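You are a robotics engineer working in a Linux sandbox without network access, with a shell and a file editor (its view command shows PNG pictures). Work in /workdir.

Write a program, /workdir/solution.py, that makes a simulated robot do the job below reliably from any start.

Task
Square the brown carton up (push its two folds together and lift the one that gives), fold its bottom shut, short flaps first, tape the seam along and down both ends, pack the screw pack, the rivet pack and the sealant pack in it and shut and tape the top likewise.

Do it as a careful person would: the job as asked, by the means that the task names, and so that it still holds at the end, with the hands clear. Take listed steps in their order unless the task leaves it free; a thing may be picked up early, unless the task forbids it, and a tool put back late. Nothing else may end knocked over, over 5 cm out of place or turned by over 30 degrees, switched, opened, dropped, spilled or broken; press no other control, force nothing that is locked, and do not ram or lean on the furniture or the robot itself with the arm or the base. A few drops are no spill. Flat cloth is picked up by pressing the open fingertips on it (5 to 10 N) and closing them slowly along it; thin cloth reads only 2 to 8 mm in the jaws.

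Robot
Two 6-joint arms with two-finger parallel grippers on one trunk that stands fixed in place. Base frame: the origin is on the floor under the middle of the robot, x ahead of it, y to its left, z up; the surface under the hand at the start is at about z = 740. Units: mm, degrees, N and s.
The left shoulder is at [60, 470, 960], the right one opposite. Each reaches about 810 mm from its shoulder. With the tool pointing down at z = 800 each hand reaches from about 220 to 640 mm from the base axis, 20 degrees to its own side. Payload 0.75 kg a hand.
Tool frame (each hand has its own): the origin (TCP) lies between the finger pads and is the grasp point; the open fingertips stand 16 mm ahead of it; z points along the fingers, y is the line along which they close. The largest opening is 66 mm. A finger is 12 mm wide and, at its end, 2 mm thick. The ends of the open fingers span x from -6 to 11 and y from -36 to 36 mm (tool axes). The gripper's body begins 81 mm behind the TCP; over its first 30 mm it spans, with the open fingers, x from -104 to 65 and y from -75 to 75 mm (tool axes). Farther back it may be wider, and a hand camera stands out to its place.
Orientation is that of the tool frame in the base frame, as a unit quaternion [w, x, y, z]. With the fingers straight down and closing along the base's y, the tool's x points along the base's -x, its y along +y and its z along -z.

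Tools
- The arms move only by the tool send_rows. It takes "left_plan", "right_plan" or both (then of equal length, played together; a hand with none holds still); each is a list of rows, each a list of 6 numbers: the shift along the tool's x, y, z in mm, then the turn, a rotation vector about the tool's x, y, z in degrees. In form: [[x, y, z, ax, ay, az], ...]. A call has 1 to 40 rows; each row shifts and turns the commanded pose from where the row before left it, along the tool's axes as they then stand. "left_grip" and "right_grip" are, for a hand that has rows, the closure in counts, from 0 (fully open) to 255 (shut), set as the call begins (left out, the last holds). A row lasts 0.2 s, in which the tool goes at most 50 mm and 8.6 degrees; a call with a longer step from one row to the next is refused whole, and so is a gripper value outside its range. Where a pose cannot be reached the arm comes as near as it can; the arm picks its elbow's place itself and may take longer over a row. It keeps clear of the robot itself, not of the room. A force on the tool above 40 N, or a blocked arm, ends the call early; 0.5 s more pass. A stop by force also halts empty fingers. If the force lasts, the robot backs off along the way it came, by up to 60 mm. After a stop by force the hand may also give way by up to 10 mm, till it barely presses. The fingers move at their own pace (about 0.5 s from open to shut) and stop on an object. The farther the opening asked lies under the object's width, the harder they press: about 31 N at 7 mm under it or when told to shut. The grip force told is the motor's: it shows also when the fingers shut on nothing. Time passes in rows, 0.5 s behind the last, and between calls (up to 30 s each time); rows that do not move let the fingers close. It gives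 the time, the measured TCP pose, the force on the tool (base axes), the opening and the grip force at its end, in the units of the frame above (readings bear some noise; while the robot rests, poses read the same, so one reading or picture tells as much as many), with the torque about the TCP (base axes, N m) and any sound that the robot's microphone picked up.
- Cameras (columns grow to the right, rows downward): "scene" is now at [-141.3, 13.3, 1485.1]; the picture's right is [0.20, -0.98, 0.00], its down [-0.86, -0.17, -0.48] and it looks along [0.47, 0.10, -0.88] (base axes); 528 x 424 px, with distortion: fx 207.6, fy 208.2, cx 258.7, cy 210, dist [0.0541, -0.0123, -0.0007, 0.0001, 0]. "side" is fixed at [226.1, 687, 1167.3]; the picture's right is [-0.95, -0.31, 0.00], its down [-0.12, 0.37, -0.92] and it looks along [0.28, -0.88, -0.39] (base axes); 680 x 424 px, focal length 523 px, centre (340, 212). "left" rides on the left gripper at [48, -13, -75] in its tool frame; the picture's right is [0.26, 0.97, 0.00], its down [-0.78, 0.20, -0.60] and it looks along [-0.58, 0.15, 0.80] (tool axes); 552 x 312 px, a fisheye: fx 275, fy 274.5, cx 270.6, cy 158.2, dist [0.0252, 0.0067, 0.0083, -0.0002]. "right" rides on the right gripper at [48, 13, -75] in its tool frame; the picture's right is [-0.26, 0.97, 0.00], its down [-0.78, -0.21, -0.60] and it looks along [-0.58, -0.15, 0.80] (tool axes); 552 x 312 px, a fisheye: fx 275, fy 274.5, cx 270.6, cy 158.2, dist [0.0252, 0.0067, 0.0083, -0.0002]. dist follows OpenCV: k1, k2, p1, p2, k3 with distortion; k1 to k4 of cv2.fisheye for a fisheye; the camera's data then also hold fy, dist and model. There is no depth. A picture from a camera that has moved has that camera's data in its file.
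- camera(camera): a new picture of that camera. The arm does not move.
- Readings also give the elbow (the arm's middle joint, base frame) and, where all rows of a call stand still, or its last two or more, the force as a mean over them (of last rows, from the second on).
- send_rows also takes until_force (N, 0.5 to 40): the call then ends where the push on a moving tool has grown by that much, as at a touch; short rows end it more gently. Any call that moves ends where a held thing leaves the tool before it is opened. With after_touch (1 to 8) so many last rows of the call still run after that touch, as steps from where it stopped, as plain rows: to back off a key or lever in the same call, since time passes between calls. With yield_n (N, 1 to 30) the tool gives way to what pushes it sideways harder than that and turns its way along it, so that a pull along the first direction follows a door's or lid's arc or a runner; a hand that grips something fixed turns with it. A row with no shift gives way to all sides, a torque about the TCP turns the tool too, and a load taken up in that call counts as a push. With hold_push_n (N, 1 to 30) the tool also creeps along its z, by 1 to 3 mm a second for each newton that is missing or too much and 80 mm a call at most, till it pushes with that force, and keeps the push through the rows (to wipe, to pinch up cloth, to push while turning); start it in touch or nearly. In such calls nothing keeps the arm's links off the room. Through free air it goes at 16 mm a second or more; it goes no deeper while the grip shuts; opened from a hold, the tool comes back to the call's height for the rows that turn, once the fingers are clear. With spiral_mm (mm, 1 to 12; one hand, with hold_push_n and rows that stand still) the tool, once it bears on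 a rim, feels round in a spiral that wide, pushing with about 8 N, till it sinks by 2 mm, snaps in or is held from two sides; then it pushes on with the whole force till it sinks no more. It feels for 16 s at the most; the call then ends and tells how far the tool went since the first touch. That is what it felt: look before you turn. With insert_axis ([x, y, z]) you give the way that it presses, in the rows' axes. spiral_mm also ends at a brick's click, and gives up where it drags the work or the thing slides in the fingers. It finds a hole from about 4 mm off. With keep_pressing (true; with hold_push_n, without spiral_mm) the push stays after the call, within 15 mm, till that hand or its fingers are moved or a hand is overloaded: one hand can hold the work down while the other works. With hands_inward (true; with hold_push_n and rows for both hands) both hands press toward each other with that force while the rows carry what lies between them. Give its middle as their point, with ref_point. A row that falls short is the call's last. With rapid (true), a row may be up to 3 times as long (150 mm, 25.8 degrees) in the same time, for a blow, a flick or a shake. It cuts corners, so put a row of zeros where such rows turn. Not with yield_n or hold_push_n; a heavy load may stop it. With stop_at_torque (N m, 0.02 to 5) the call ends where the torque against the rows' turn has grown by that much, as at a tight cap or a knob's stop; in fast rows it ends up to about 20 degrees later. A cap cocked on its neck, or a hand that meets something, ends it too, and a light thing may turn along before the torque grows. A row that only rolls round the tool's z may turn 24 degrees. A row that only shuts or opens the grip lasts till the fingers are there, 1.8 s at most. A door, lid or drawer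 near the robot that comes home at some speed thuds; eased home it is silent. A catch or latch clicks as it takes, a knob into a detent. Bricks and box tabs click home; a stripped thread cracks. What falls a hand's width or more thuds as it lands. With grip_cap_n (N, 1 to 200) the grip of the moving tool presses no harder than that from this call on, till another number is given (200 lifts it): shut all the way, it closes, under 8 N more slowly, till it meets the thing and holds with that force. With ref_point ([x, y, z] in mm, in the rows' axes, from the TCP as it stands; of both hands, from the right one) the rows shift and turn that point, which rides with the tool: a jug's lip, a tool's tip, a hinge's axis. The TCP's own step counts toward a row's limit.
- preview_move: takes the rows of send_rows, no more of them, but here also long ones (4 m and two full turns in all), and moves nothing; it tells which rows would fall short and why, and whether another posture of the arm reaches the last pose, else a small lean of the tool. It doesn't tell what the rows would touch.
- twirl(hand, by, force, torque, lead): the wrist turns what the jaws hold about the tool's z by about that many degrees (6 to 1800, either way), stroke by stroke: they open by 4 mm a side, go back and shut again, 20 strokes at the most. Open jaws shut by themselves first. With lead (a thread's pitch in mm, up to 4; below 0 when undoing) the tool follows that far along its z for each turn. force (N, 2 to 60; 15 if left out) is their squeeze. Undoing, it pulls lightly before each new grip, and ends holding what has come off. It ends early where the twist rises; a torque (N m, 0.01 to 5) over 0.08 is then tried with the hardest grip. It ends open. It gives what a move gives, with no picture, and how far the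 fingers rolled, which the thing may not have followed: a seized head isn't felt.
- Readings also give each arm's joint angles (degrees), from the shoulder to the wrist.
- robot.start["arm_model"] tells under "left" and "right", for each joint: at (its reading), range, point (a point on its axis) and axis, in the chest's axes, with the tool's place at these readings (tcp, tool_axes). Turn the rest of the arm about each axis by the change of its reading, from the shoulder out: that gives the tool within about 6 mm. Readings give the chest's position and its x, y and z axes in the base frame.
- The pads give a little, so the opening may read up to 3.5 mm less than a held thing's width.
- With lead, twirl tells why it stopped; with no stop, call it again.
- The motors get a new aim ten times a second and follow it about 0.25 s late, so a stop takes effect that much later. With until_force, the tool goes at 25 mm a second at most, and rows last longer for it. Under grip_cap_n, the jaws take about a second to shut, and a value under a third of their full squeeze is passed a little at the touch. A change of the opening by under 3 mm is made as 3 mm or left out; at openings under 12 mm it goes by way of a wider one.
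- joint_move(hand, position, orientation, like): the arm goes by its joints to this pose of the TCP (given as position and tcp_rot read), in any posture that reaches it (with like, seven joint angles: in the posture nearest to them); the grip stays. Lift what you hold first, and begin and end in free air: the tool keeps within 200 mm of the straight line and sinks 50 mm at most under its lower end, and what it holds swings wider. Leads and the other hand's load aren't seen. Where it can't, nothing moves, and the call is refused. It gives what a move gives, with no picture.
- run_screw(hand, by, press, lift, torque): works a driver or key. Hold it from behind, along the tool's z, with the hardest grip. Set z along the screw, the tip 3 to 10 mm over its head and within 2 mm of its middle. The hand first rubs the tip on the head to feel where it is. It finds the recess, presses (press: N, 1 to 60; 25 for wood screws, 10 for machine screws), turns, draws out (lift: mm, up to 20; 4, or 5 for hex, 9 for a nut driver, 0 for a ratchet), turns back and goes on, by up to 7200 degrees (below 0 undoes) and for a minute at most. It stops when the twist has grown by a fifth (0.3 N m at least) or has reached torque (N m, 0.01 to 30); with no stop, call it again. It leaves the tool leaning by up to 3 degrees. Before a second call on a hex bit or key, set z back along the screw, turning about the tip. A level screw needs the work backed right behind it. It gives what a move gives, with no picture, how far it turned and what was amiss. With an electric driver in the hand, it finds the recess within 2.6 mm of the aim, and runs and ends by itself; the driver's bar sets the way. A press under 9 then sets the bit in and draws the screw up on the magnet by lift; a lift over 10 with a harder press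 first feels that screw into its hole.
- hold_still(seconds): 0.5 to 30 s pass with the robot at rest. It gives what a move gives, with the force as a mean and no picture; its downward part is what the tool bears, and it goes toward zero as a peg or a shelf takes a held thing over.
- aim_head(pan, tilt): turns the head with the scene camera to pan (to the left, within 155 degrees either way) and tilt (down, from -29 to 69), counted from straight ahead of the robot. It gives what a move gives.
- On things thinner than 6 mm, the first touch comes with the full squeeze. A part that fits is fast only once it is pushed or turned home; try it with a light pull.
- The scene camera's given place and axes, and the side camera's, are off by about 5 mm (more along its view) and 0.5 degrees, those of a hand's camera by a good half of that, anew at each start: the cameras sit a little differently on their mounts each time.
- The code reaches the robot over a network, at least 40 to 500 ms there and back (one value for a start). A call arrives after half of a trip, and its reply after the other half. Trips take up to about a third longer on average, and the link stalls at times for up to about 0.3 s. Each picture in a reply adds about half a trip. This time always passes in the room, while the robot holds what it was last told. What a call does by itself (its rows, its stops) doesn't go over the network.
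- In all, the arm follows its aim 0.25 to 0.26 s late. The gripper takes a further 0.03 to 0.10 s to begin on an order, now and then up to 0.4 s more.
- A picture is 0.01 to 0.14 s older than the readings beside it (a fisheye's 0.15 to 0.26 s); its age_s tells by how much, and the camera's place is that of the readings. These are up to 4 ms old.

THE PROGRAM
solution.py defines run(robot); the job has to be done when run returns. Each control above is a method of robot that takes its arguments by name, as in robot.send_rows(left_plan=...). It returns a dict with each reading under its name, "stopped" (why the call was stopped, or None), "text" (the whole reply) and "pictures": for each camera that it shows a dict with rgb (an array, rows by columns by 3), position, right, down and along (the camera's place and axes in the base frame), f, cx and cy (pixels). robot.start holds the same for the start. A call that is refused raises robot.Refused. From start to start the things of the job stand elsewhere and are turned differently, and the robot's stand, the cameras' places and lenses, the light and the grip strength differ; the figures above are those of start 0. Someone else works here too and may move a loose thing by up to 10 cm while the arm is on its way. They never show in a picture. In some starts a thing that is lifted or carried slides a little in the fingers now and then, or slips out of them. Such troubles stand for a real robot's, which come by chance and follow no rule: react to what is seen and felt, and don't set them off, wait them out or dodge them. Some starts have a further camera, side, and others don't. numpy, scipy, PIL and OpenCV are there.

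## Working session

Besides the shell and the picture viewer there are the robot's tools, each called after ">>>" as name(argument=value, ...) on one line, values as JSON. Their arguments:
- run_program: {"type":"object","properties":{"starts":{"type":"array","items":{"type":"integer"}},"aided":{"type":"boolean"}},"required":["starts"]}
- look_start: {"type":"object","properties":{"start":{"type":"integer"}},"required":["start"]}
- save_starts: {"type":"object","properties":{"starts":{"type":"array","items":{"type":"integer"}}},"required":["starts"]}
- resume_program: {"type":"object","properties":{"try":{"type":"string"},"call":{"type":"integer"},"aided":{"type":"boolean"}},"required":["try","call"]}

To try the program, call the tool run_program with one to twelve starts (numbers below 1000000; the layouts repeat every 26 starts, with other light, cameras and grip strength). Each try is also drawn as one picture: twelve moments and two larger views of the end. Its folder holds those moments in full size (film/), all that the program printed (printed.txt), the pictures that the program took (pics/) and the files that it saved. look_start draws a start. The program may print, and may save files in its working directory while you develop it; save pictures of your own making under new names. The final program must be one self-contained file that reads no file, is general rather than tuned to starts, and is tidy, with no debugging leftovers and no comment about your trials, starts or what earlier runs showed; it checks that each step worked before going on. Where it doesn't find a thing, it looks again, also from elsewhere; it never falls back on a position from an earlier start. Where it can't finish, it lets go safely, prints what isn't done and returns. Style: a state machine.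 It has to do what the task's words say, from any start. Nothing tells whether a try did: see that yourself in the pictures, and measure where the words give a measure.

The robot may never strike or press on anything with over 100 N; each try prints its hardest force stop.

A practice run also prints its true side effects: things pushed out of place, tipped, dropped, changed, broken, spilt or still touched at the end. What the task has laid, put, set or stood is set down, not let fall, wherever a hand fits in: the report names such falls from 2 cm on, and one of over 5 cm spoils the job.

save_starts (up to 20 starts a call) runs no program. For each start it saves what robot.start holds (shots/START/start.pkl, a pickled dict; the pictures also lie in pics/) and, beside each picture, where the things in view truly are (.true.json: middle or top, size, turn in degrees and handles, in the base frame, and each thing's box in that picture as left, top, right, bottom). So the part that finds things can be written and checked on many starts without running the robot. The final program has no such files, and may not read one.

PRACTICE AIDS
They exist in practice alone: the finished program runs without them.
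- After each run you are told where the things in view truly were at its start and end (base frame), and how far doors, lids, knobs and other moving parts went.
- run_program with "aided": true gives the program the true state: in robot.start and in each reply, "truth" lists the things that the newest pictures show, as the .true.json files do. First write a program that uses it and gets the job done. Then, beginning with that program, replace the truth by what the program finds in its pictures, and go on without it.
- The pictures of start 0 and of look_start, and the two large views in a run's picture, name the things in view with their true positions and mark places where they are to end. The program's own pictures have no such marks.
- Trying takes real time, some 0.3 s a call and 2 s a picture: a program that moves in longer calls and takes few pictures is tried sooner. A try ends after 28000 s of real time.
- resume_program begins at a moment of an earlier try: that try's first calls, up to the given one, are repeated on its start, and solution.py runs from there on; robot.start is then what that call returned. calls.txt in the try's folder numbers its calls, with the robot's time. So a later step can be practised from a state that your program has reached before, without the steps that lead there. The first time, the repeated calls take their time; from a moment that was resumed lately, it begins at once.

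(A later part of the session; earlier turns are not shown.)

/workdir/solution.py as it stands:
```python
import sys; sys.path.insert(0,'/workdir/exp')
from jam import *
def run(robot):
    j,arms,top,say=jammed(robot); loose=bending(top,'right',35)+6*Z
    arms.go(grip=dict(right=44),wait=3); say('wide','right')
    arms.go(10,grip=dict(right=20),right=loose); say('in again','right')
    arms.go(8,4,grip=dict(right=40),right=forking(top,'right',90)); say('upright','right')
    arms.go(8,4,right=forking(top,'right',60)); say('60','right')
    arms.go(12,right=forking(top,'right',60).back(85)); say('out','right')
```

>>> resume_program(try="127_start292", call=191, aided=true)

```text
start 292: the program ran to its end; ended at 418 s after 15 calls; force stops 0; side effects: parcel left bottom is still touched; parcel front bottom is still touched; parcel screws is still touched; parcel rivets is still touched; parcel sealant is still touched; picture: runs/132_start292/film.png
truly, at the start (base frame, mm): screw pack middle [325.0, -59.0, 760.0], turned -176.0 degrees; brown carton inside top [520.0, -322.0, 829.0], turned -89.0 degrees; rivet pack middle [403.0, 58.0, 758.0], turned -75.0 degrees; sealant pack middle [571.0, -24.0, 757.0], turned 172.0 degrees; brown carton front bottom flap middle [471.0, -323.0, 742.0], turned to 0.1 degrees (shut 90.0, open 0.0); brown carton left bottom flap middle [474.0, -288.0, 749.0], turned to 0.0 degrees (shut 90.0, open 0.0); brown carton back bottom flap middle [474.0, -493.0, 752.0], turned to 0.0 degrees (shut 90.0, open 0.0); brown carton right bottom flap middle [479.0, -528.0, 745.0], turned to -0.0 degrees (shut 90.0, open 0.0); brown carton left wall middle [564.0, -286.0, 749.0], turned to 2.0 degrees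 (shut 90.0, open 0.0); brown carton back wall middle [568.0, -491.0, 752.0], turned to 178.0 degrees (shut 90.0, open 0.0); red tape gun middle [470.0, -688.0, 769.0], turned -5.0 degrees; brown carton left top flap middle [654.0, -284.0, 749.0], turned to 0.0 degrees (shut 90.0, open 0.0); brown carton front top flap middle [659.0, -319.0, 742.0], turned to 0.0 degrees (shut 90.0, open 0.0); brown carton back top flap middle [662.0, -489.0, 752.0], turned to -0.0 degrees (shut 90.0, open 0.0); brown carton right top flap middle [659.0, -524.0, 745.0], turned to 0.0 degrees (shut 90.0, open 0.0)
truly, at the end (base frame, mm): brown carton middle [324.0, -199.0, 878.0], turned -77.0 degrees; screw pack middle [75.0, -89.0, 853.0], turned -91.0 degrees; brown carton inside top [409.0, -179.0, 923.0], turned -77.0 degrees; rivet pack middle [76.0, 0.0, 851.0], turned -91.0 degrees; sealant pack middle [66.0, 93.0, 850.0], turned 88.0 degrees; brown carton left bottom flap middle [391.0, -104.0, 925.0], turned to 88.0 degrees (shut 90.0, open 0.0); brown carton front bottom flap middle [353.0, -192.0, 960.0], turned to 43.2 degrees (shut 90.0, open 0.0); brown carton left wall middle [382.0, -62.0, 876.0], turned to 89.2 degrees (shut 90.0, open 0.0); brown carton right bottom flap middle [427.0, -257.0, 929.0], turned to 85.9 degrees (shut 90.0, open 0.0); brown carton back bottom flap middle [488.0, -163.0, 971.0], turned to 8.5 degrees (shut 90.0, open 0.0); brown carton right wall middle [436.0, -300.0, 880.0], turned to 89.2 degrees (shut 90.0, open 0.0); brown carton left top flap middle [383.0, -63.0, 786.0], turned to -0.2 degrees (shut 90.0, open 0.0); brown carton front top flap middle [326.0, -200.0, 784.0], turned to 1.5 degrees (shut 90.0, open 0.0); brown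 carton back wall middle [494.0, -163.0, 878.0], turned to 90.8 degrees (shut 90.0, open 0.0); brown carton back top flap middle [496.0, -164.0, 784.0], turned to -1.6 degrees (shut 90.0, open 0.0); brown carton right top flap middle [436.0, -301.0, 790.0], turned to 0.4 degrees (shut 90.0, open 0.0)
truly, parts that move: brown carton front bottom flap turns from 90 (shut) to 0 (open) degrees: 0.1 at the start, 0.1 to 45.7 on the way, 43.2 at the end; brown carton left bottom flap turns from 90 (shut) to 0 (open) degrees: 0 at the start, 0 to 89.5 on the way, 88 at the end; brown carton back bottom flap turns from 90 (shut) to 0 (open) degrees: 0 at the start, -0.1 to 14.7 on the way, 8.5 at the end; brown carton right bottom flap turns from 90 (shut) to 0 (open) degrees: -0 at the start, -0 to 89.5 on the way, 85.9 at the end; brown carton left wall turns from 90 (shut) to 0 (open) degrees: 2 at the start, 2 to 89.4 on the way, 89.2 at the end; brown carton back wall turns from 90 (shut) to 0 (open) degrees: 178 at the start, 90.6 to 178 on the way, 90.8 at the end; brown carton left top flap turns from 90 (shut) to 0 (open) degrees: 0 at the start, -0.2 to 0 on the way, -0.2 at the end; brown carton front top flap turns from 90 (shut) to 0 (open) degrees: 0 at the start, -1 to 1.5 on the way, 1.5 at the end
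```

```bash
cd /workdir && grep -av "^#" runs/132*/log.txt | cut -c1-170 | head -24; python3 - <<'X'
import cv2,numpy as np,glob
R=sorted(glob.glob('runs/132_start292/p*_right.png'))
b=[cv2.resize(cv2.imread(f)[20:270,100:450],None,fx=1.25,fy=1.25,interpolation=cv2.INTER_CUBIC) for f in R]; b.append(b[0]*0)
cv2.imwrite('v/a.png',np.vstack([np.hstack(b[:3]),np.hstack(b[3:6])]))
X
```

```text
>> wide w {'left': 5.8, 'right': 44.9} off [7 -5 7] [-31 0 -6] tips [-70 -89 13] [110 53 52] F [-11 4 -7]
   truth@194: [carton 303 -212 887 y-84 t86] fbf=44 lbf=90 lw=88 rbf=85 rw=88
>> in again w {'left': 4.3, 'right': 19.0} off [5 19 5] [13 4 1] tips [-72 -65 11] [90 89 13] F [4 -9 4]
   truth@197: Kbf=15 [carton 330 -197 878 y-77 t90] fbf=42 lbf=88 lw=88 rbf=89 rw=88
>> upright w {'left': 4.1, 'right': 40.1} off [4 14 4] [1 1 2] tips [-72 -70 9] [78 87 9] F [-1 -10 1]
   truth@200: Kbf=9 [carton 324 -199 878 y-78 t90] fbf=43 lbf=88 lw=89 rbf=90 rw=89
>> 60 w {'left': 4.1, 'right': 40.1} off [4 14 4] [-2 0 -8] tips [-72 -70 9] [80 86 22] F [-1 1 -4]
   truth@203: Kbf=8 [carton 324 -199 878 y-77 t90] fbf=43 lbf=88 lw=89 rbf=86 rw=89
>> out w {'left': 4.1, 'right': 39.8} off [4 14 4] [2 1 -2] tips [-72 -70 10] [150 88 82] F [-2 -9 -2]
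   truth@206: Kbf=8 [carton 324 -199 878 y-77 t90] fbf=43 lbf=88 lw=89 rbf=86 rw=89
```

View /workdir/v/a.png

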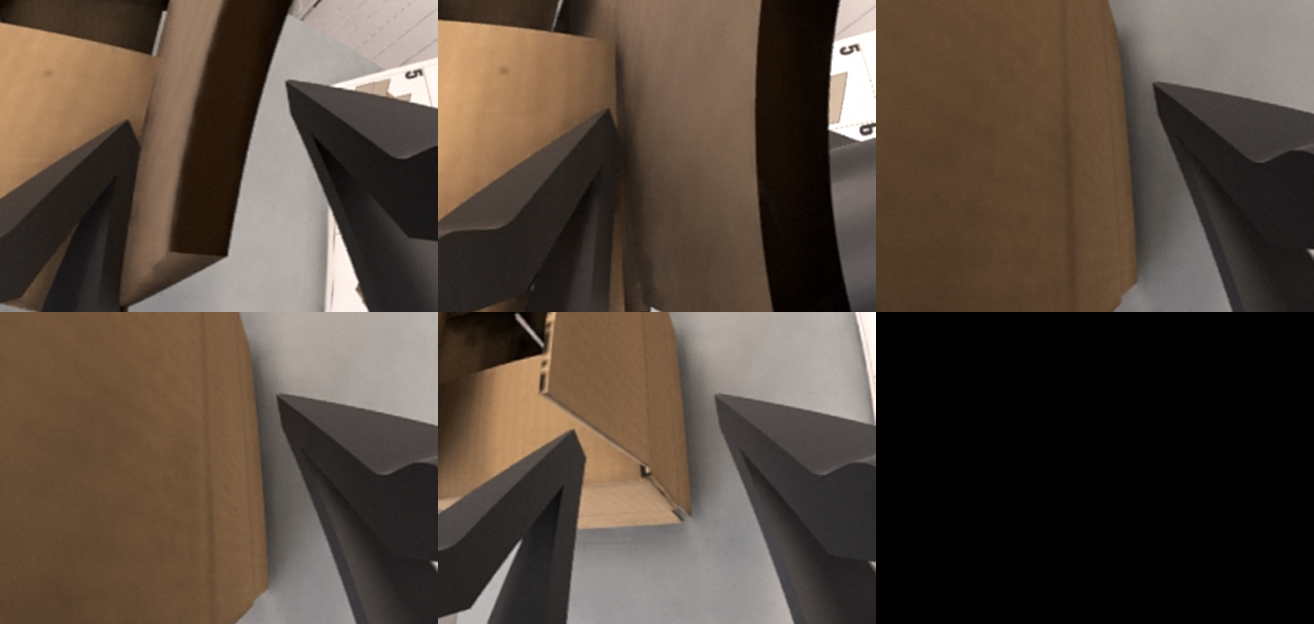

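```bash
cd /workdir && cp final_126.py solution.py && wc -l solution.py && diff -rq src src_bak18; cat exp/jam.py; grep -n "def fold_long" -A70 src/job.py
```

```text
1846 solution.py
import sys; sys.path.insert(0,'/workdir/exp')
from aid import *
def jammed(robot):
    j=begin(robot,('127_start292',191)); arms=j.arms; top=j.carton.top(); arms.opening.update(left=0,right=16)
    def say(t,*c): log('>>',t,'w',arms.width,'off',*[ints(top.R.T@arms.off(h)) for h in HANDS],'tips',*[ints(top.inv()@(arms.at(h)@FINGERTIP)) for h in HANDS],'F',ints(top.R.T@arms.force['right'])); peek(j,'scene',*c)
    for h,T in (('right',(bending(top,'right',35)+6*Z).back(85)),('left',bending(top,'left',52,force=4))):
        lines,ends=arms.plan({h:[T]},15,7); arms.command[h]=lines[h][-1]
        for s,e in zip((arms.goal,arms.give,arms.drift),ends): s.update(e)
    return j,arms,top,say
359:    def fold_long(self):
360-        """Bends the long flaps in over the short ones; then one hand after the other lets go and pushes its flap down."""
361-        arms, top = self.arms, self.centred().top()
362-        arms.go(20, grip={h: 48 for h in HANDS}, **{h: [arms.posture(h, forking(top, h, -10).back(40)), forking(top, h, -10)] for h in HANDS})
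363-        arms.go(8, **{h: [forking(top, h, 50), forking(top, h, 75, 3), forking(top, h, 98, 5)] for h in HANDS})
364-        arms.go(swing=3, grip={h: 16 for h in HANDS}, **{h: [bending(top, h, a, 1, 5) for a in (12, 25, 45)] for h in HANDS})
365-        arms.go(swing=3, grip={h: SHUT for h in HANDS}, wait=2, **{h: [bending(top, h, a, force=4) for a in (45, 52)] for h in HANDS}); peek(self, 'side')
366-        make_way = [bending(top, "left", a, force=11).pushing(f * top.R[:, 1]) for a, f in ((48, 1), (40, 3), (25, 3), (20, 1), (20, 0))]
367-        for hand, other_hand in (("right", dict(left=make_way)), ("left", {})):
368-            loose = bending(top, hand, 35) + 6 * Z
369-            arms.go(swing=4, **{hand: loose})
370-            arms.go(grip={hand: 16}, wait=1)
371-            arms.go(15, **{hand: [loose.back(45), loose.back(85)]})
372-            self.push_long(hand, **other_hand)
373-        return self.keep_shut
374-
375-    def shut_again(self):
376-        """Pushes long flaps down that have been shut before."""
377-        top = self.centred().top()
378-        for hand in SPREAD:
379-            self.arms.go(**{hand: self.arms.posture(hand, on_long_flap(top, hand, 0) + top.R @ (OWN_SIDE[hand] * 90, 0, 20))})
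380-            self.push_long(hand)
381-        return self.keep_shut
382-
383-    def fetch_gun(self):
384-        gun = self.see_gun()
385-        self.gun_home = self.gun_home or gun_on_bench(gun, 0)
386-        check(not roll_of(gun), "the tape gun does not lie on its plate")
387-        self.take(GUN, "right", holding_gun(Pose()), 220, 44)
388-        return self.seat_gun
389-
390-    def seat_gun(self):
391-        """The gun droops in the fingers: its nose is propped on the bench while the hand turns square to it."""
392-        def prop(step, swing, *stages):
393-            self.arms.go(step, swing, right=[self.arms.posture("right", propping_gun(*stage), LEVEL) for stage in stages])
394-
395-        self.see_seat()
396-        prop(25, 6, (45, 40, 70))
397-        prop(10, 4, (45, 40), (45, 25), (45, 10), (48, 0), (60, 0))
398-        prop(25, 6, (75, 0, 30), (90, 0, 140))
399-        check(abs(self.see_seat()[0]) < 14, "the tape gun sits askew in the fingers")
400-        self.handle_width = self.arms.width["right"]
401-        return self.tape_right_end
402-
403-    def roll(self, step, *stages, twist=0):
404-        self.arms.go(step, 4, right=[rolling(self.carton.top(), self.seat, twist, *stage) for stage in stages])
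405-
406-    def twist(self):
407-        """A push on the roller twists the gun between the fingers, and their opening tells by how much."""
408-        return PAD_TWIST * np.clip(self.arms.width["right"] - self.handle_width, 0, 7)
409-
410-    def tape_right_end(self):
411-        """Presses the roller on the wall until that bears against it or tape is heard, and then rolls it up to the edge."""
412-        arms, top, x, z = self.arms, self.carton.top(), AT_WALL, -41
413-        self.roll(25, (x + 60, 20, -30), (x + 30, z, -45))
414-        check(arms.miss("right") < 22, "the tape gun has met something on its way")
415-        self.roll(6, (x, z, -45, (-3, 0)))
416-        stuck = "rip" in arms.heard
417-        for _ in range(13):
418-            self.roll(6, (x, z, -45, (-6.5, 0)), twist=-self.twist())
419-            slack, below = -arms.off("right") @ top.R[:, 0], -roller_height(top, arms.at("right"), self.seat, -self.twist())
420-            if below < 12:
421-                return self.tape_seam
422-            stuck = stuck or "rip" in arms.heard or slack < 3 or x < AT_WALL - 9
423-            x, z = (x, z + min(below - 7, 13)) if stuck else (x - 3.5, z)
424-        raise Trouble("the roller does not get up the wall")
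425-
426-    def tape_seam(self):
427-        """Rolls over the edge and along the seam; once the tape holds the flaps, the left hand moves aside and holds the carton."""
428-        arms, top, r = self.arms, self.carton.top(), ROLLER_RADIUS
429-
```

```bash
cd /workdir && sed -n 1,358p src/job.py
```

```text
# ---------------------------------------------------------------- the job

FLAT_PLACE, WORK_PLACE = on_bench(432, -110, -80), on_bench(400, -158, -72)
RESTS = [vec(80, y, TABLE) for y in (-90, 0, 20, 90, 110)]
SLOTS = {"screw pack": (-48, 42), "rivet pack": (58, 40), "sealant pack": (0, -32)}
LEANS = (0, -7, 7, -14, 14, -21, 21, -28, 28)
UP, CREASED, SPRUNG, DOWN = (0, 0, 0, 0), (45, 45, 0, 0), (80, 80, 53, 53), (90, 90, 90, 90)
BENT = (70, 70, 22, 22), (80, 80, 53, 22), (80, 80, 22, 53)
SPREAD = dict(right=SHUT, left=OPEN)
MOST_VISITS = 10
LEVEL, WRIST_UP = vec(0, 0, 100, 0, 0, 0), vec(0, 0, 100, -90, -90, 0)


class Job(Senses):
    """The state machine: each state does one step, checks it and returns the next state."""

    def __init__(self, robot):
        super().__init__(robot)
        self.unpacked, self.seams, self.tapings = list(PACKS), 0, 0
        self.held = self.gun_home = self.handle_width = self.snag = None

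    def run(self):
        state, visits = self.survey, collections.Counter()
        while state and visits[state] < MOST_VISITS:
            visits[state] += 1
            try:
                state = state()
            except (Trouble, self.robot.Refused) as trouble:
                print(f"{state.__name__}: {trouble}")
                state = self.recover
        if state:
            self.give_up()

    def give_up(self):
        with contextlib.suppress(Trouble, self.robot.Refused):
            self.let_go()
        undone = ["squaring the carton up"] * (self.carton is None) + ["shutting and taping its bottom"] * (self.seams == 0)
        print("Not done:", ", ".join([*undone, *[f"packing the {name}" for name in self.unpacked], "shutting and taping its top"]))

    def let_go(self):
        """Takes the hands off the carton, puts back what they carry and parks them."""
        arms = self.arms
        name, carrier, pose, rise = self.held if self.held and arms.width[self.held[1]] > 10 else [None] * 4
        arms.move(grip={h: max(arms.opening[h], 24) for h in HANDS if h != carrier}, wait=1, **arms.goal)
        for hand in sorted(HANDS, key=lambda h: -arms.at(h).p[2]):
            if hand == carrier:
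                arms.withdraw(hand, 0, 1250 if name == GUN else 1070)
            elif not arms.parked(hand):
                arms.withdraw(hand, 80, 1070)
                self.park(hand)
        if name == GUN and not roll_of(self.things[GUN]):
            self.put_gun_down()
        elif name:
            self.put(carrier, pose, rise)
        self.held = None

    def recover(self):
        """After any trouble: lets go, looks how far the job has truly come and goes on from there."""
        self.let_go()
        if self.gun_home and self.gun_astray():
            return self.retrieve_gun
        last = self.carton
        if last is None:
            return self.clear_bench if self.calibrated else self.survey
        if self.seams and self.unpacked:
            shapes = [(dict(lying=0, upper=UP, lower=90), self.check_contents)]
            shapes += [] if last.lower else [(dict(lying=0), self.tip_over), (dict(lying=1), self.set_upright)]
        elif last.upper[FAR] > 30:
            shapes = [(dict(upper=SPRUNG), self.shut_again), (dict(upper=DOWN), self.check_seam)]
        elif last.upper[RIGHT] > 30:
            shapes = [*[(dict(upper=upper), self.fold_long) for upper in (CREASED, *BENT)], (dict(upper=SPRUNG), self.shut_again)]
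        elif self.seams:
            shapes = [(dict(upper=UP), self.fold_top), (dict(upper=CREASED), self.fold_top)]
        else:
            shapes = [(dict(lying=0, corner=corner), self.overfold) for corner in (45, 70, 95, 120)]
            if last.lying:
                shapes += [(dict(corner=corner), self.stand) for corner in (8, 32, 56, 80)]
        return self.recognise(shapes, 160, range(-24, 25, 8))

    def survey(self):
        self.robot.aim_head(**GAZE)
        self.park(*HANDS)
        self.arms.move(grip={h: OPEN for h in HANDS})
        self.calibrate()
        self.snag = self.flat @ FAR_CORNER
        return self.clear_bench

    def easiest(self, options, others, rise):
        """Of (cost, hand, pose, ...) the cheapest that can be reached from above and keeps the hand clear of other things."""
        for _, hand, pose, *rest in sorted(options, key=lambda option: option[0]):
            body = pose @ hand_points(OPEN)
            joints = [self.arms.solve(hand, tool, PARK, margin=5) for tool in (pose, pose + rise * Z, before_taking(pose))]
            clear = body[:, 2].min() > (TABLE if pose.p[2] > TABLE else BENCH) + 3 and clearance(body, others) > 6
            if clear and all(q is not None and q[2] > 26 and q[4] > 15 for q in joints):
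                return hand, pose, *rest
        raise Trouble("no hand can get at it")

    def others(self, name):
        return [pack_block(other, self.things[other]) for other in self.unpacked if other != name]

    def take(self, name, hand, grasp, rise, opening=OPEN):
        """Picks a thing up, the tool posed as `grasp` in its frame."""
        arms, pose = self.arms, self.things[name] @ grasp
        arms.go(42, grip={hand: OPEN}, **{hand: arms.posture(hand, pose + rise * Z)})
        arms.settle(hand)
        arms.go(20, **{hand: before_taking(pose)})
        self.things[name] = self.see_closely(name, hand)
        pose = self.things[name] @ grasp
        arms.go(15, grip={hand: opening}, **{hand: pose + 45 * Z})
        self.see_closely(name, hand)
        arms.steer(hand, pose + 32 * Z)
        arms.steer(hand, pose + Z, times=2)
        check(arms.miss(hand) < 10, f"the fingers have not got round the {name}")
        arms.go(grip={hand: SHUT}, squeeze=HARDEST if name == GUN else GENTLY, wait=6)
        arms.withdraw(hand, 0, pose.p[2] + rise)
        self.held = name, hand, pose, arms.aim(hand).p[2] - pose.p[2]
        check(arms.width[hand] > 10, f"the {name} has not come along")

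    def put(self, hand, pose, rise):
        arms = self.arms
        arms.go(30, **{hand: arms.posture(hand, pose + rise * Z)})
        arms.go(15, **{hand: pose + 15 * Z})
        check(arms.miss(hand) < 14, "something is in the way")
        arms.steer(hand, pose + 2 * Z)
        arms.go(grip={hand: min(arms.width[hand] + 14, OPEN)}, wait=1)
        self.held = None
        arms.go(20, **{hand: pose + rise * Z})
        arms.go(42, **{hand: PARK})

    def clear_bench(self):
        """Sets the packs aside on the robot's own table, one at a time."""
        self.see_packs(self.unpacked)
        waiting = [name for name in self.unpacked if self.things[name].p[2] < TABLE]
        if not waiting:
            return self.shift_flat
        name = min(waiting, key=lambda name: self.things[name].p[0])
        pack, others = self.things[name], self.others(name)
        hand, pose, pitch, roll = self.easiest([(abs(pitch) + 4 * abs(lean) + 5 * (pose := on_pack(pack, pitch, lean, roll)).R[0, 0], hand, pose, pitch, roll)
                                                for hand, pitch, lean, roll in itertools.product(HANDS, range(-54, 55, 9), LEANS, (0, 180))], others, 150)
        free = [Pose(p, turn(Z, yaw)) for p in RESTS for yaw in (0, 180, -25, 25, 155, 205) if clearance(p[None] + 20 * Z, others) > 48]
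        _, down = self.easiest([(np.linalg.norm(rotvec(pose.R.T @ (down := on_pack(rest, pitch, 0, roll)).R)) / 20 - 50 * abs(rest.R[0, 0]) + rest.p[1] / 10, hand, down)
                                for rest in free], others, 70)
        self.take(name, hand, pack.inv() @ pose, 150)
        self.put(hand, down, 70)
        return self.clear_bench

    def shift_flat(self):
        """Slides the flat carton to where both hands reach its folds: pressed in the middle it shifts, near its end it turns."""
        flat, self.carton = self.see_flat(), None
        if self.snag is not None and not self.see_cloth():
            self.snag = None
        if self.snag is not None and np.linalg.norm(flat @ FAR_CORNER - self.snag) > 60:
            return self.unsnag
        place = FLAT_PLACE + max(0, 40 - clearance(FLAT_PLACE @ [(310, 0, 30)], gun_blocks(self.see_gun()))) * Y
        shift, twist = place @ (100, 0, 0) - flat @ (100, 0, 0), wrap(yaw_of(place) - yaw_of(flat))
        log(shift, twist)
        if np.linalg.norm(shift) < 18 and abs(twist) < 5:
            return self.square
        if self.snag is not None:
            shift = min(np.linalg.norm(shift), 135) * unit(shift)
        shares, twist = np.linspace(0, 1, 5), np.clip(twist + np.clip(twist, -4, 4), -40, 40)
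        if np.linalg.norm(shift) > (18 if abs(twist) < 9 else 50):
            way = [flat @ (75, 0, 14) + share * (shift + 8 * unit(shift)) for share in shares]
        else:
            way = [flat.about(flat @ (100, 0, 0), Z, share * twist) @ (240, 0, 14) for share in shares]
        self.slide(way, twist)
        return self.shift_flat

    def slide(self, way, twist=0):
        """The right hand presses its fingertips on a thing and draws it along a way."""
        arms, yaws = self.arms, heading(np.mean(way, 0) - SHOULDER["right"]) + np.linspace(-0.5, 0.5, len(way)) * twist
        arms.go(42, grip=dict(right=SHUT), right=arms.posture("right", on_flat(way[0] + 55 * Z, yaws[0])))
        arms.go(8, right=[on_flat(way[0], yaws[0], -force * Z) for force in (0, 4, 8)])
        way = np.array(way) + np.clip(arms.at("right") @ FINGERTIP - way[0], -8, 8) * Z
        drawing = [on_flat(b, yaw, 3 * unit(b - a) - 7 * Z) for a, b, yaw in zip(way, way[1:], yaws[1:])]
        arms.go(10, right=[on_flat(way[0], yaws[0], -5 * Z), *drawing, on_flat(way[-1], yaws[-1], -5 * Z), on_flat(way[-1] + 20 * Z, yaws[-1])])
        arms.go(42, right=[on_flat(way[-1] + 75 * Z, yaws[-1]), PARK])

    def unsnag(self):
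        """Cloth has come along with the flat carton's corner: the left hand holds the carton while the right one wipes the cloth back."""
        def on(hand, point, force=(0, 0, 0)):
            return on_flat(point, heading(point - SHOULDER[hand]), force, hand)

        arms, snag, self.snag = self.arms, self.snag, None
        for pull in (7, 11):
            places, back = dict(left=self.flat @ (-98, -108, 10), right=self.flat @ (FAR_CORNER + (20, 25, -4))), snag - self.flat @ FAR_CORNER
            end, press = places["right"] + min(0.65 * np.linalg.norm(back), 85) * unit(back), dict(left=-22 * Z, right=-14 * Z)
            arms.go(42, grip={h: SHUT for h in HANDS}, **{h: arms.posture(h, on(h, place + 65 * Z)) for h, place in places.items()})
            arms.go(8, **{h: [on(h, place), on(h, place, press[h])] for h, place in places.items()})
            arms.go(6, left=on("left", places["left"], press["left"] - pull * unit(back)), right=on("right", end, press["right"] + pull * unit(back)))
            arms.go(20, **{h: [on(h, place, -4 * Z), on(h, place + 70 * Z)] for h, place in zip(HANDS, (places["left"], end))})
            self.park(*HANDS)
            self.see_flat()
            if not self.see_cloth():
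                break
        return self.shift_flat

    def square(self):
        """Pushes the flat carton's folds together and lifts the right one, past the right angle so that it stays open."""
        arms, flat = self.arms, self.flat

        def beside(gap, height):
            return dict(left=on_left_fold(flat, gap, height), right=on_right_fold(flat, 3, 11, gap=gap) + height * Z)

        def lift(step, *stages):
            """Each stage gives the carton's corner, both hands' tilts and the push. Tells how far apart the folds then are."""
            arms.go(step, step / 2, left=[on_left_fold(flat, 0, bench["left"], tilt, push * X - 6 * Z) for _, tilt, _, push in stages],
                    right=[on_right_fold(flat + bench["right"] * Z, corner, tilt, push) for corner, _, tilt, push in stages])
            peek(self, 'side')
            return np.linalg.norm(arms.at("left") @ FINGERTIP - arms.at("right") @ vec(-5, 0, 7))

        arms.go(grip=dict(left=4.5, right=45), **{h: arms.posture(h, pose) for h, pose in beside(16, 70).items()})
        arms.settle(*HANDS)
        arms.go(15, **beside(12, 8))
        arms.go(4, left=on_left_fold(flat, 12, force=-4 * Z), right=beside(12, -3)["right"].pushing(-7 * Z))
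        bench = dict(left=np.clip(arms.off("left")[2] - 1, 0, 8), right=np.clip(arms.off("right")[2] + 1, -8, 3))
        span = lift(4, (3, 36, 11, 0), (3, 36, 11, 8), (12, 36, 11, 8), *[(12, 30 + 2 * k, 12 + 4 * (-1) ** k, 18) for k in range(7)])
        shrunk = span - lift(5, (16, 40, 20, 17), (24, 40, 25, 12), (36, 40, 28, 7))
        log(span, shrunk)
        if not 1 < shrunk < 25:
            lift(8, (20, 36, 22, 6), (3, 36, 11, 4), (3, 36, 11, 0))
            raise Trouble("the carton has not opened")
        arc = ((36, 40, 28), (48, 43, 25), (60, 46, 10), (72, 48, -3), (85, 49, -10), (97, 49, -15))
        lift(8, *[(*stage, 3) for stage in arc[1:]], *[(*stage, 1) for stage in arc[-2::-1]], (30, 40, 25, 0))
        arms.go(25, left=[on_left_fold(flat, 10, 30, 40), on_left_fold(flat, 20, 120)], right=[on_right_fold(flat, 30, 25, gap=15) + up * Z for up in (10, 120)])
        arms.go(42, left=PARK, right=PARK)
        self.carton = Carton(flat @ Pose((85 * cosd(34), 0, 0)), lying=1, corner=34)
        self.see_carton((-12, -6, 0, 6, 12))
        return self.stand

    def pinch(self, hand):
        self.arms.go(grip={hand: SHUT}, wait=3)
        check(0.7 < self.arms.width[hand] < 8, f"the {hand} hand has missed its flap")

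    def stand(self):
        """Takes the lying carton by the upper one of its bottom flaps and stands it up, bottom uppermost."""
        arms, lying = self.arms, self.carton
        if lying.corner < 18:
            return self.shift_flat
        pinch = pinching(lying, -10, 0)
        scoop = [pinch.about(pinch.p, lying.place.R[:, 0], -pitch) + lying.place.R @ (0, depth, up) for pitch, depth, up in
                 ((45, -62, 110), (45, -62, 8), (32, -25, -2), (16, 0, -2))]
        arms.go(42, grip=dict(right=50), right=arms.posture("right", scoop[0], vec(70, 0, 140, -100, 60, 50)))
        arms.go(12, right=scoop[1])
        arms.go(12, right=scoop[2:])
        self.pinch("right")
        corner = lying.corner + 16
        self.carton = Carton(WORK_PLACE @ Pose(20 * X), corner=corner)
        end = pinching(self.carton, -10, 0)
        way = {r: scoop[-1].toward(end, (r - 16) / 74) for r in (18, 30, 45, 68, 90)}
        arms.go(15, 5, right=[pose + (BENCH + 221 * sind(r) + 170 * sind(corner + 4) * cosd(r) + 15 - pose.p[2]) * Z for r, pose in way.items()])
        arms.go(5, right=end)
        arms.go(grip=dict(right=40), wait=2)
        arms.go(30, right=[end.back(95), PARK])
        self.see_carton((-16, -8, 0, 8, 16))
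        return self.overfold

    def overfold(self):
        """Shifts the far wall past the right angle while the left hand stops the rest, so that the carton stays square."""
        arms, carton = self.arms, self.carton
        pinch = pinching(carton)
        above = pinch.back(110).about(pinch.back(95).p, carton.place.R[:, 0], 15)
        arms.go(42, grip=dict(left=SHUT, right=50), left=arms.posture("left", on_left_wall(carton, 70) + 60 * Z, WRIST_UP), right=arms.posture("right", above))
        arms.settle(*HANDS)
        arms.go(15, left=on_left_wall(carton, 15), right=pinch)
        self.pinch("right")
        corners = (*np.linspace(carton.corner, 136, 6), 120, 100, 80) if carton.corner < 78 else (80,)
        shapes = [Carton(WORK_PLACE + 2 * Z, corner=corner) for corner in corners]
        arms.go(8, left=[on_left_wall(shape) for shape in shapes], right=[pinching(shape) for shape in shapes])
        arms.go(20, left=on_left_wall(shapes[-1], 90) + 60 * Z, right=(pinching(shapes[-1]) + -2 * Z).pushing(-5 * Z))
        self.see_carton((-8, 0, 8), place=WORK_PLACE, corner=80)
        return self.fold_left

    def crease(self, *hands):
        """Bends short flaps all the way in, so that they no longer stand up.

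        One hand alone pushes close to the wall that the other holds, so as not to push the walls askew."""
        arms, angles = self.arms, (0, 15, 30, 45, 60, 80, 104)
        holder, = set(HANDS) - set(hands) or [None]
        top = self.carton.top() @ Pose(OWN_SIDE.get(holder, 0) * 85 * (self.carton.across() - Y))
        aside = lambda angle: np.interp(angle, (30, 65), (24 * OWN_SIDE.get(holder, 0), 0))
        drag = -2.5 * OWN_SIDE.get(holder, 0) * top.R[:, 1]
        hold = {holder: [arms.aim(holder).pushing(top.R @ (-4 * OWN_SIDE[holder] * cosd(a) * (a > 0), 0, -5)) for a in angles]} if holder else {}
        arms.go(grip={h: 52 for h in hands}, **{h: arms.posture(h, on_short_flap(top, h, 0, aside(0), gap=60) + 50 * Z) for h in hands})
        arms.settle(*hands)
        arms.go(12, **{h: [on_short_flap(top, h, 0, aside(0), gap=gap) for gap in (50, 4)] for h in hands})
        arms.go(7, **{h: [on_short_flap(top, h, a, aside(a), force=4.5 * (a > 0)).pushing(drag * (40 < a < 90)) for a in angles] for h in hands}, **hold); peek(self, 'side')
        arms.go(15, **{h: [on_short_flap(top, h, a, aside(90), gap=gap) for a, gap in ((75, 4), (50, 4), (0, 30))] for h in hands})
        self.see_carton((-5, 0, 5), place=on_bench(*top.p[:2], yaw_of(top)), corner=90, upper=(45, 45 * ("right" in hands), 0, 0))

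    def fold_left(self):
        self.crease("left")
        return self.fold_right

    def fold_right(self):
        arms, pinch, hold = self.arms, self.arms.aim("right"), on_near_flap(self.carton.top())
        arms.go(15, grip=dict(left=56), left=[hold.back(70), hold]); peek(self, 'side')
        self.pinch("left")
        arms.go(grip=dict(right=30), wait=2, right=pinch)
        arms.go(20, right=pinch.back(95))
        self.crease("right")
        arms.go(grip=dict(left=30), wait=2, left=hold)
        arms.go(20, left=hold.back(70))
        return self.fold_long

    def fold_top(self):
        self.centred()
        self.crease(*HANDS)
        return self.fold_long

    def centred(self):
        """The standing carton, after it has been moved back to the work place if it has strayed."""
        carton = self.see_carton()
        for _ in range(3):
            off = WORK_PLACE.inv() @ carton.place
            if np.linalg.norm(off.p) > 25 or abs(yaw_of(off)) > 5:
                self.carry(carton.top(), carton.but(place=WORK_PLACE).top())
                carton = self.see_carton(place=WORK_PLACE)
        return carton

    def carry(self, begin, end):
        """Both hands lift the carton by its end walls and set it down elsewhere."""
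        def hold(step, swing, top, *stages):
            self.arms.go(step, swing, **{h: [by_end_wall(top, h, *stage) for stage in stages] for h in HANDS})

        self.arms.go(grip={h: OPEN for h in HANDS}, **{h: self.arms.posture(h, by_end_wall(begin, h, 50, 40)) for h in HANDS})
        hold(6, 7, begin, (10, 0), (0, 0), (0, 0, 12), (0, 30, 12))
        hold(6, 2, end, (0, 30, 12), (0, 0, 12), (0, 0), (15, 0)); peek(self, 'side')
        hold(20, 7, end, (50, 80)); peek(self, 'side')
        self.park(*HANDS)

    def push_long(self, hand, **holder):
        """A stiff flap is first pushed close to the hand that holds the carton, so as not to turn it.

        If the carton has slid away all the same, that hand tells how far, and the flap is pushed once more."""
        arms, top = self.arms, self.carton.top()
        arc = (0, 0), (25, 0), (45, 3), (65, 6), (80, 9), (90, 15)
        stages = [*[(*stage, 15) for stage in arc], (68, 0, 15), (68, 0), *arc[-2:]] if holder else arc
        way = [on_long_flap(top, hand, angle, SPREAD[hand], *more) for angle, *more in stages]
        arms.go(20, grip={hand: SPREAD[hand]}, **{hand: [on_long_flap(top, hand, 0, SPREAD[hand], out=140), way[0]]})
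        arms.go(7, **{hand: way[1:]}, **holder)
        slid = sum(arms.off(h) @ top.R[:, 1] for h in holder)
        if slid < -12:
            self.carton = self.carton.but(place=self.carton.place + (slid - 3) * top.R[:, 1])
            arms.go(7, **{hand: [on_long_flap(self.carton.top(), hand, angle, SPREAD[hand], *more) for angle, *more in stages[1:]]})

    def keep_shut(self):
        """The left hand stays across the seam and holds both long flaps down."""
        pose, tips = on_long_flap(self.carton.top(), "right", 90), [self.arms.at(h) @ FINGERTIP for h in HANDS]
        self.arms.go(right=[pose, pose + 100 * Z, PARK])
        tips = self.see_carton(upper=DOWN, corner=90).top().inv() @ tips
        log("      tips", *map(ints, tips))
        if (np.abs(tips[:, 1] - (0, 30)) > 45).any() or tips[:, 2].max() > 28:
            self.carton = self.carton.but(upper=CREASED)
            raise Trouble("the long flaps have not gone down")
        check(yaw_of(self.carton.place) > yaw_of(WORK_PLACE) - 7, "the carton has turned too far to be taped")
        return self.fetch_gun
```

```bash
cd /workdir && sed -n 426,900p src/job.py
```

```text
    def tape_seam(self):
        """Rolls over the edge and along the seam; once the tape holds the flaps, the left hand moves aside and holds the carton."""
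        arms, top, r = self.arms, self.carton.top(), ROLLER_RADIUS

        def roll_on(*way):
            """Where the roller bears on the flaps, the hand's height tells how far the gun has slid along its handle."""
            self.roll(*way)
            self.seat[1] += arms.off("right")[2]

        roll_on(6, (AT_WALL + 2, -10, -42), (AT_WALL + 4, 10, -32), (AT_WALL - 8, r + 14, -15), (108, r + 10, -5), (108, r, 0), (108, r, 0, (0, -11)))
        roll_on(6, (108, r, 0, (0, -8)), (20, r, 5, (-2, -8)), (20, r, 5, (0, -10)))
        straddle = arms.aim("left"); peek(self, 'side')
        arms.go(grip=dict(left=30), left=[straddle, straddle + 40 * Z, arms.posture("left", on_far_corner(top, 28))])
        arms.go(6, left=[on_far_corner(top), on_far_corner(top, force=27)])
        roll_on(12, (20, r, 5, (0, -8)), (-112, r, 20, (0, -8)))
        check("rip" in arms.heard, "no tape has come off the roll")
        return self.tape_left_end

    def tape_left_end(self):
        """Presses the roller on the wall until tape is heard to come off the roll, and then rolls it down.

        The hand follows the gun's twist, or else the roller would sink before the tape sticks."""
        arms, top = self.arms, self.carton.top()
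        self.roll(6, (-116, ROLLER_RADIUS, 25), (-AT_WALL, 15, 45), (-AT_WALL - 8, 2, 62), (-AT_WALL - 10, -14, 70), (-AT_WALL, -14, 70))
        rolled, twist, shift = 0, 0, 2
        while shift < 27 and rolled < 60 and roller_height(top, arms.at("right"), self.seat, self.twist()) > -45:
            arms.steer("right", rolling(top, self.seat, twist, shift - AT_WALL, -14 - rolled, 70, (3, 0)))
            log("      roller", ints([roller_height(top, arms.at("right"), self.seat, self.twist()), self.twist(), twist, shift]))
            ripping = "rip" in arms.heard
            if rolled and "snap" in arms.heard:
                break
            if rolled or ripping or twist > 12:
                rolled, twist = rolled + 9, twist + (0 if rolled and ripping else 2)
            elif self.twist() > twist - 1:
                twist += 2
            else:
                shift += 3
        peek(self, 'side')
        self.roll(6, (-AT_WALL - 14, -50, 62))
        arms.go(left=[on_far_corner(top), *[on_far_corner(top, up) + top.R @ (x, y, 0) for x, y, up in ((0, 0, 18), (-105, 52, 18), (-305, 52, 53))], PARK])
        self.roll(15, (-185, -35, 30), (-205, -30, 15))
        self.roll(25, (-190, 60, 10), (120, 80, 0))
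        return self.return_gun

    def return_gun(self):
        self.put_gun_down()
        return self.retrieve_gun if self.gun_astray() else self.check_seam

    def put_gun_down(self):
        """A gun that has slid far along its handle would fall when turned level; it is laid down nose first, not yet in its place."""
        arms = self.arms
        arms.go(25, 6, right=arms.posture("right", propping_gun(90, 0, 200), LEVEL))
        along = self.see_seat()[1]
        if along > 35:
            way = [laying_gun(75, along) + 30 * Z, *[laying_gun(angle, along) for angle in range(75, -1, -15)]]
        else:
            way = [holding_gun(self.gun_home, *np.clip(self.seat, -20, (20, 35, 20))) + up * Z for up in (240, 2)]
        arms.go(25, 6, right=arms.posture("right", way[0]))
        arms.go(10, right=way[1:]); peek(self, 'side')
        arms.go(grip=dict(right=44), wait=2)
        self.held = None
        arms.go(right=[way[-1] + 120 * Z, PARK])

    def gun_astray(self):
        off = self.gun_home.inv() @ self.see_gun()
        return np.linalg.norm(off.p) > 35 or np.linalg.norm(rotvec(off.R)) > 20

    def retrieve_gun(self):
        """A gun that has gone astray is drawn within reach, rolled on to its plate and carried to its place."""
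        gun = self.things[GUN]
        if self.arms.solve("right", holding_gun(gun_on_bench(gun, 0)) + 220 * Z, PARK) is None:
            top = gun @ (37, 9, 0) + (52 if roll_of(gun) % 180 else 26) * Z
            self.slide([top + way * unit((SHOULDER["right"] - top) * (1, 1, 0)) for way in (0, 55, 110)])
        elif roll_of(gun):
            self.roll_gun(gun)
        else:
            self.fetch_gun()
            self.put_gun_down()
        return self.retrieve_gun if self.gun_astray() else self.recover

    def roll_gun(self, gun):
        """Takes the gun to its own place and there rolls it, till it tips over on to its next side."""
        arms, roll = self.arms, roll_of(gun)
        end = Pose(R=turn(Z, 180 * (roll == 90)))
        grasp = holding_gun(Pose(), 0, 20).about(GUN_HANDLE, X, -roll) @ end
        angles = np.linspace(roll, 0.4 * roll if roll % 180 else -100, 5)
        way = [gun_on_bench(self.gun_home @ end @ Pose(R=turn(Z, 180)), angle) @ grasp + 3 * Z for angle in angles]
        self.take(GUN, "right", Pose(grasp.p, gun.R.T @ gun_on_bench(gun, roll).R @ grasp.R), 160, 56)
        arms.go(25, right=arms.posture("right", way[0] + 160 * Z))
        arms.go(12, 5, right=way); peek(self, 'scene')
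        arms.go(grip=dict(right=50), wait=2)
        self.held = None
        arms.go(20, right=[way[-1].back(50), way[-1].back(50) + 130 * Z, PARK])

    def check_seam(self):
        """The tape has to hold the flaps down, and to reach down both ends."""
        held_down = self.recognise([(dict(upper=DOWN), True), (dict(upper=SPRUNG), False)], 60, (-6, 0, 6))
        self.tapings += 1
        if not all(map(self.see_tape, HANDS)):
            if self.tapings < 3 or not held_down:
                return self.shut_again
            print(f"Not done: tape is not seen down both ends of the {'top' if self.seams else 'bottom'} seam")
        self.see_carton(upper=DOWN, corner=90)
        self.seams, self.tapings = self.seams + 1, 0
        return self.tip_over if self.unpacked else None

    def roll_over(self, y, z, roll, then):
        """Takes the carton by its end walls at y, z and gives it a quarter turn toward the robot, after which it is as `then`."""
        arms, carton = self.arms, self.carton
        corners = carton.place.inv() @ np.concatenate([panel.corners() for panel in carton.panels()]) - (0, y, z)
        height = lambda angle: -(corners @ turn(X, angle)[2]).min()
        begin, end = carton.place @ Pose((0, y, 0)), WORK_PLACE @ Pose((0, -40, 0))

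        def hold(step, *stages):
            arms.go(step, 4, **{h: [on_end_wall(begin.toward(end, angle / 90), h, 0, height(angle) + up, roll + angle, gap, force)
                                    for angle, up, gap, force in stages] for h in HANDS})

        arms.go(grip={h: OPEN for h in HANDS}, **{h: arms.posture(h, on_end_wall(begin, h, 0, z + 40, roll, 70), WRIST_UP) for h in HANDS})
        arms.settle(*HANDS)
        hold(20, (0, 0, 40, 0), (0, 0, 10, 0))
        hold(3, (0, 0, 0, 0), (0, 0, 0, 14))
        hold(10, *[(angle, 14, 0, 14) for angle in range(0, 91, 15)], (90, 0, 0, 14))
        hold(12, (90, 0, 0, 0), (90, 5, 35, 0), (90, 40, 70, 0))
        self.carton = then
        self.see_carton(place=end @ Pose((0, z + BENCH - carton.pose().p[2], 0)))

    def tip_over(self):
        self.roll_over(45, 146, -45, self.carton.but(lying=1))
        return self.set_upright

    def set_upright(self):
        self.roll_over(22, 129, -90, self.carton.but(lying=0, upper=UP, lower=90))
        self.park(*HANDS)
        return self.pack

    def pack(self):
        """Puts the next pack in. The hand nearly fills the carton, so it leans, and sets the pack down on one edge."""
        name = self.unpacked[0]
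        self.see_packs(self.unpacked)
        pack, place = self.things[name], self.centred().place
        body, slot = hand_points(2 * PACKS[name][1] + 12), Pose((*SLOTS[name], 2 * BOARD))

        def inside(pitch, lean, roll):
            return on_pack(slot, pitch, 0, roll).about(slot @ (0, -np.sign(lean) * PACKS[name][1], 0), X, lean)

        def room(way):
            points = inside(*way) @ body
            gaps = (END - 12, SIDE) - np.abs(points[points[:, 2] < 2 * RIM + FLAP + 25, :2]).max(0)
            return gaps.min() + gaps.sum() / 10

        ways = [way for way in itertools.product(range(-36, 37, 4), range(-20, 21, 4), (0, 180))
                if all(self.arms.solve("right", place @ inside(*way) + up * Z, PARK, margin=12) is not None for up in (0, 215))]
        pitch, lean, roll = way = max(ways, key=room)
        log(name, way, room(way))
        _, pose = self.easiest([(abs(lean) + (pose := on_pack(pack @ Pose(R=turn(Z, end)), pitch, lean, roll)).R[1, 0], "right", pose)
                                for lean in LEANS for end in (0, 180)], self.others(name), 70)
        self.take(name, "right", pack.inv() @ pose, 70)
        self.arms.go(30, right=Pose((150, -200, TABLE + 200), pose.R))
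        self.put("right", self.see_carton().place @ inside(*way), 215)
        return self.check_contents

    def check_contents(self):
        inside = self.see_contents()
        self.unpacked = [name for name in PACKS if name not in inside]
        return self.pack if self.unpacked else self.fold_top
```

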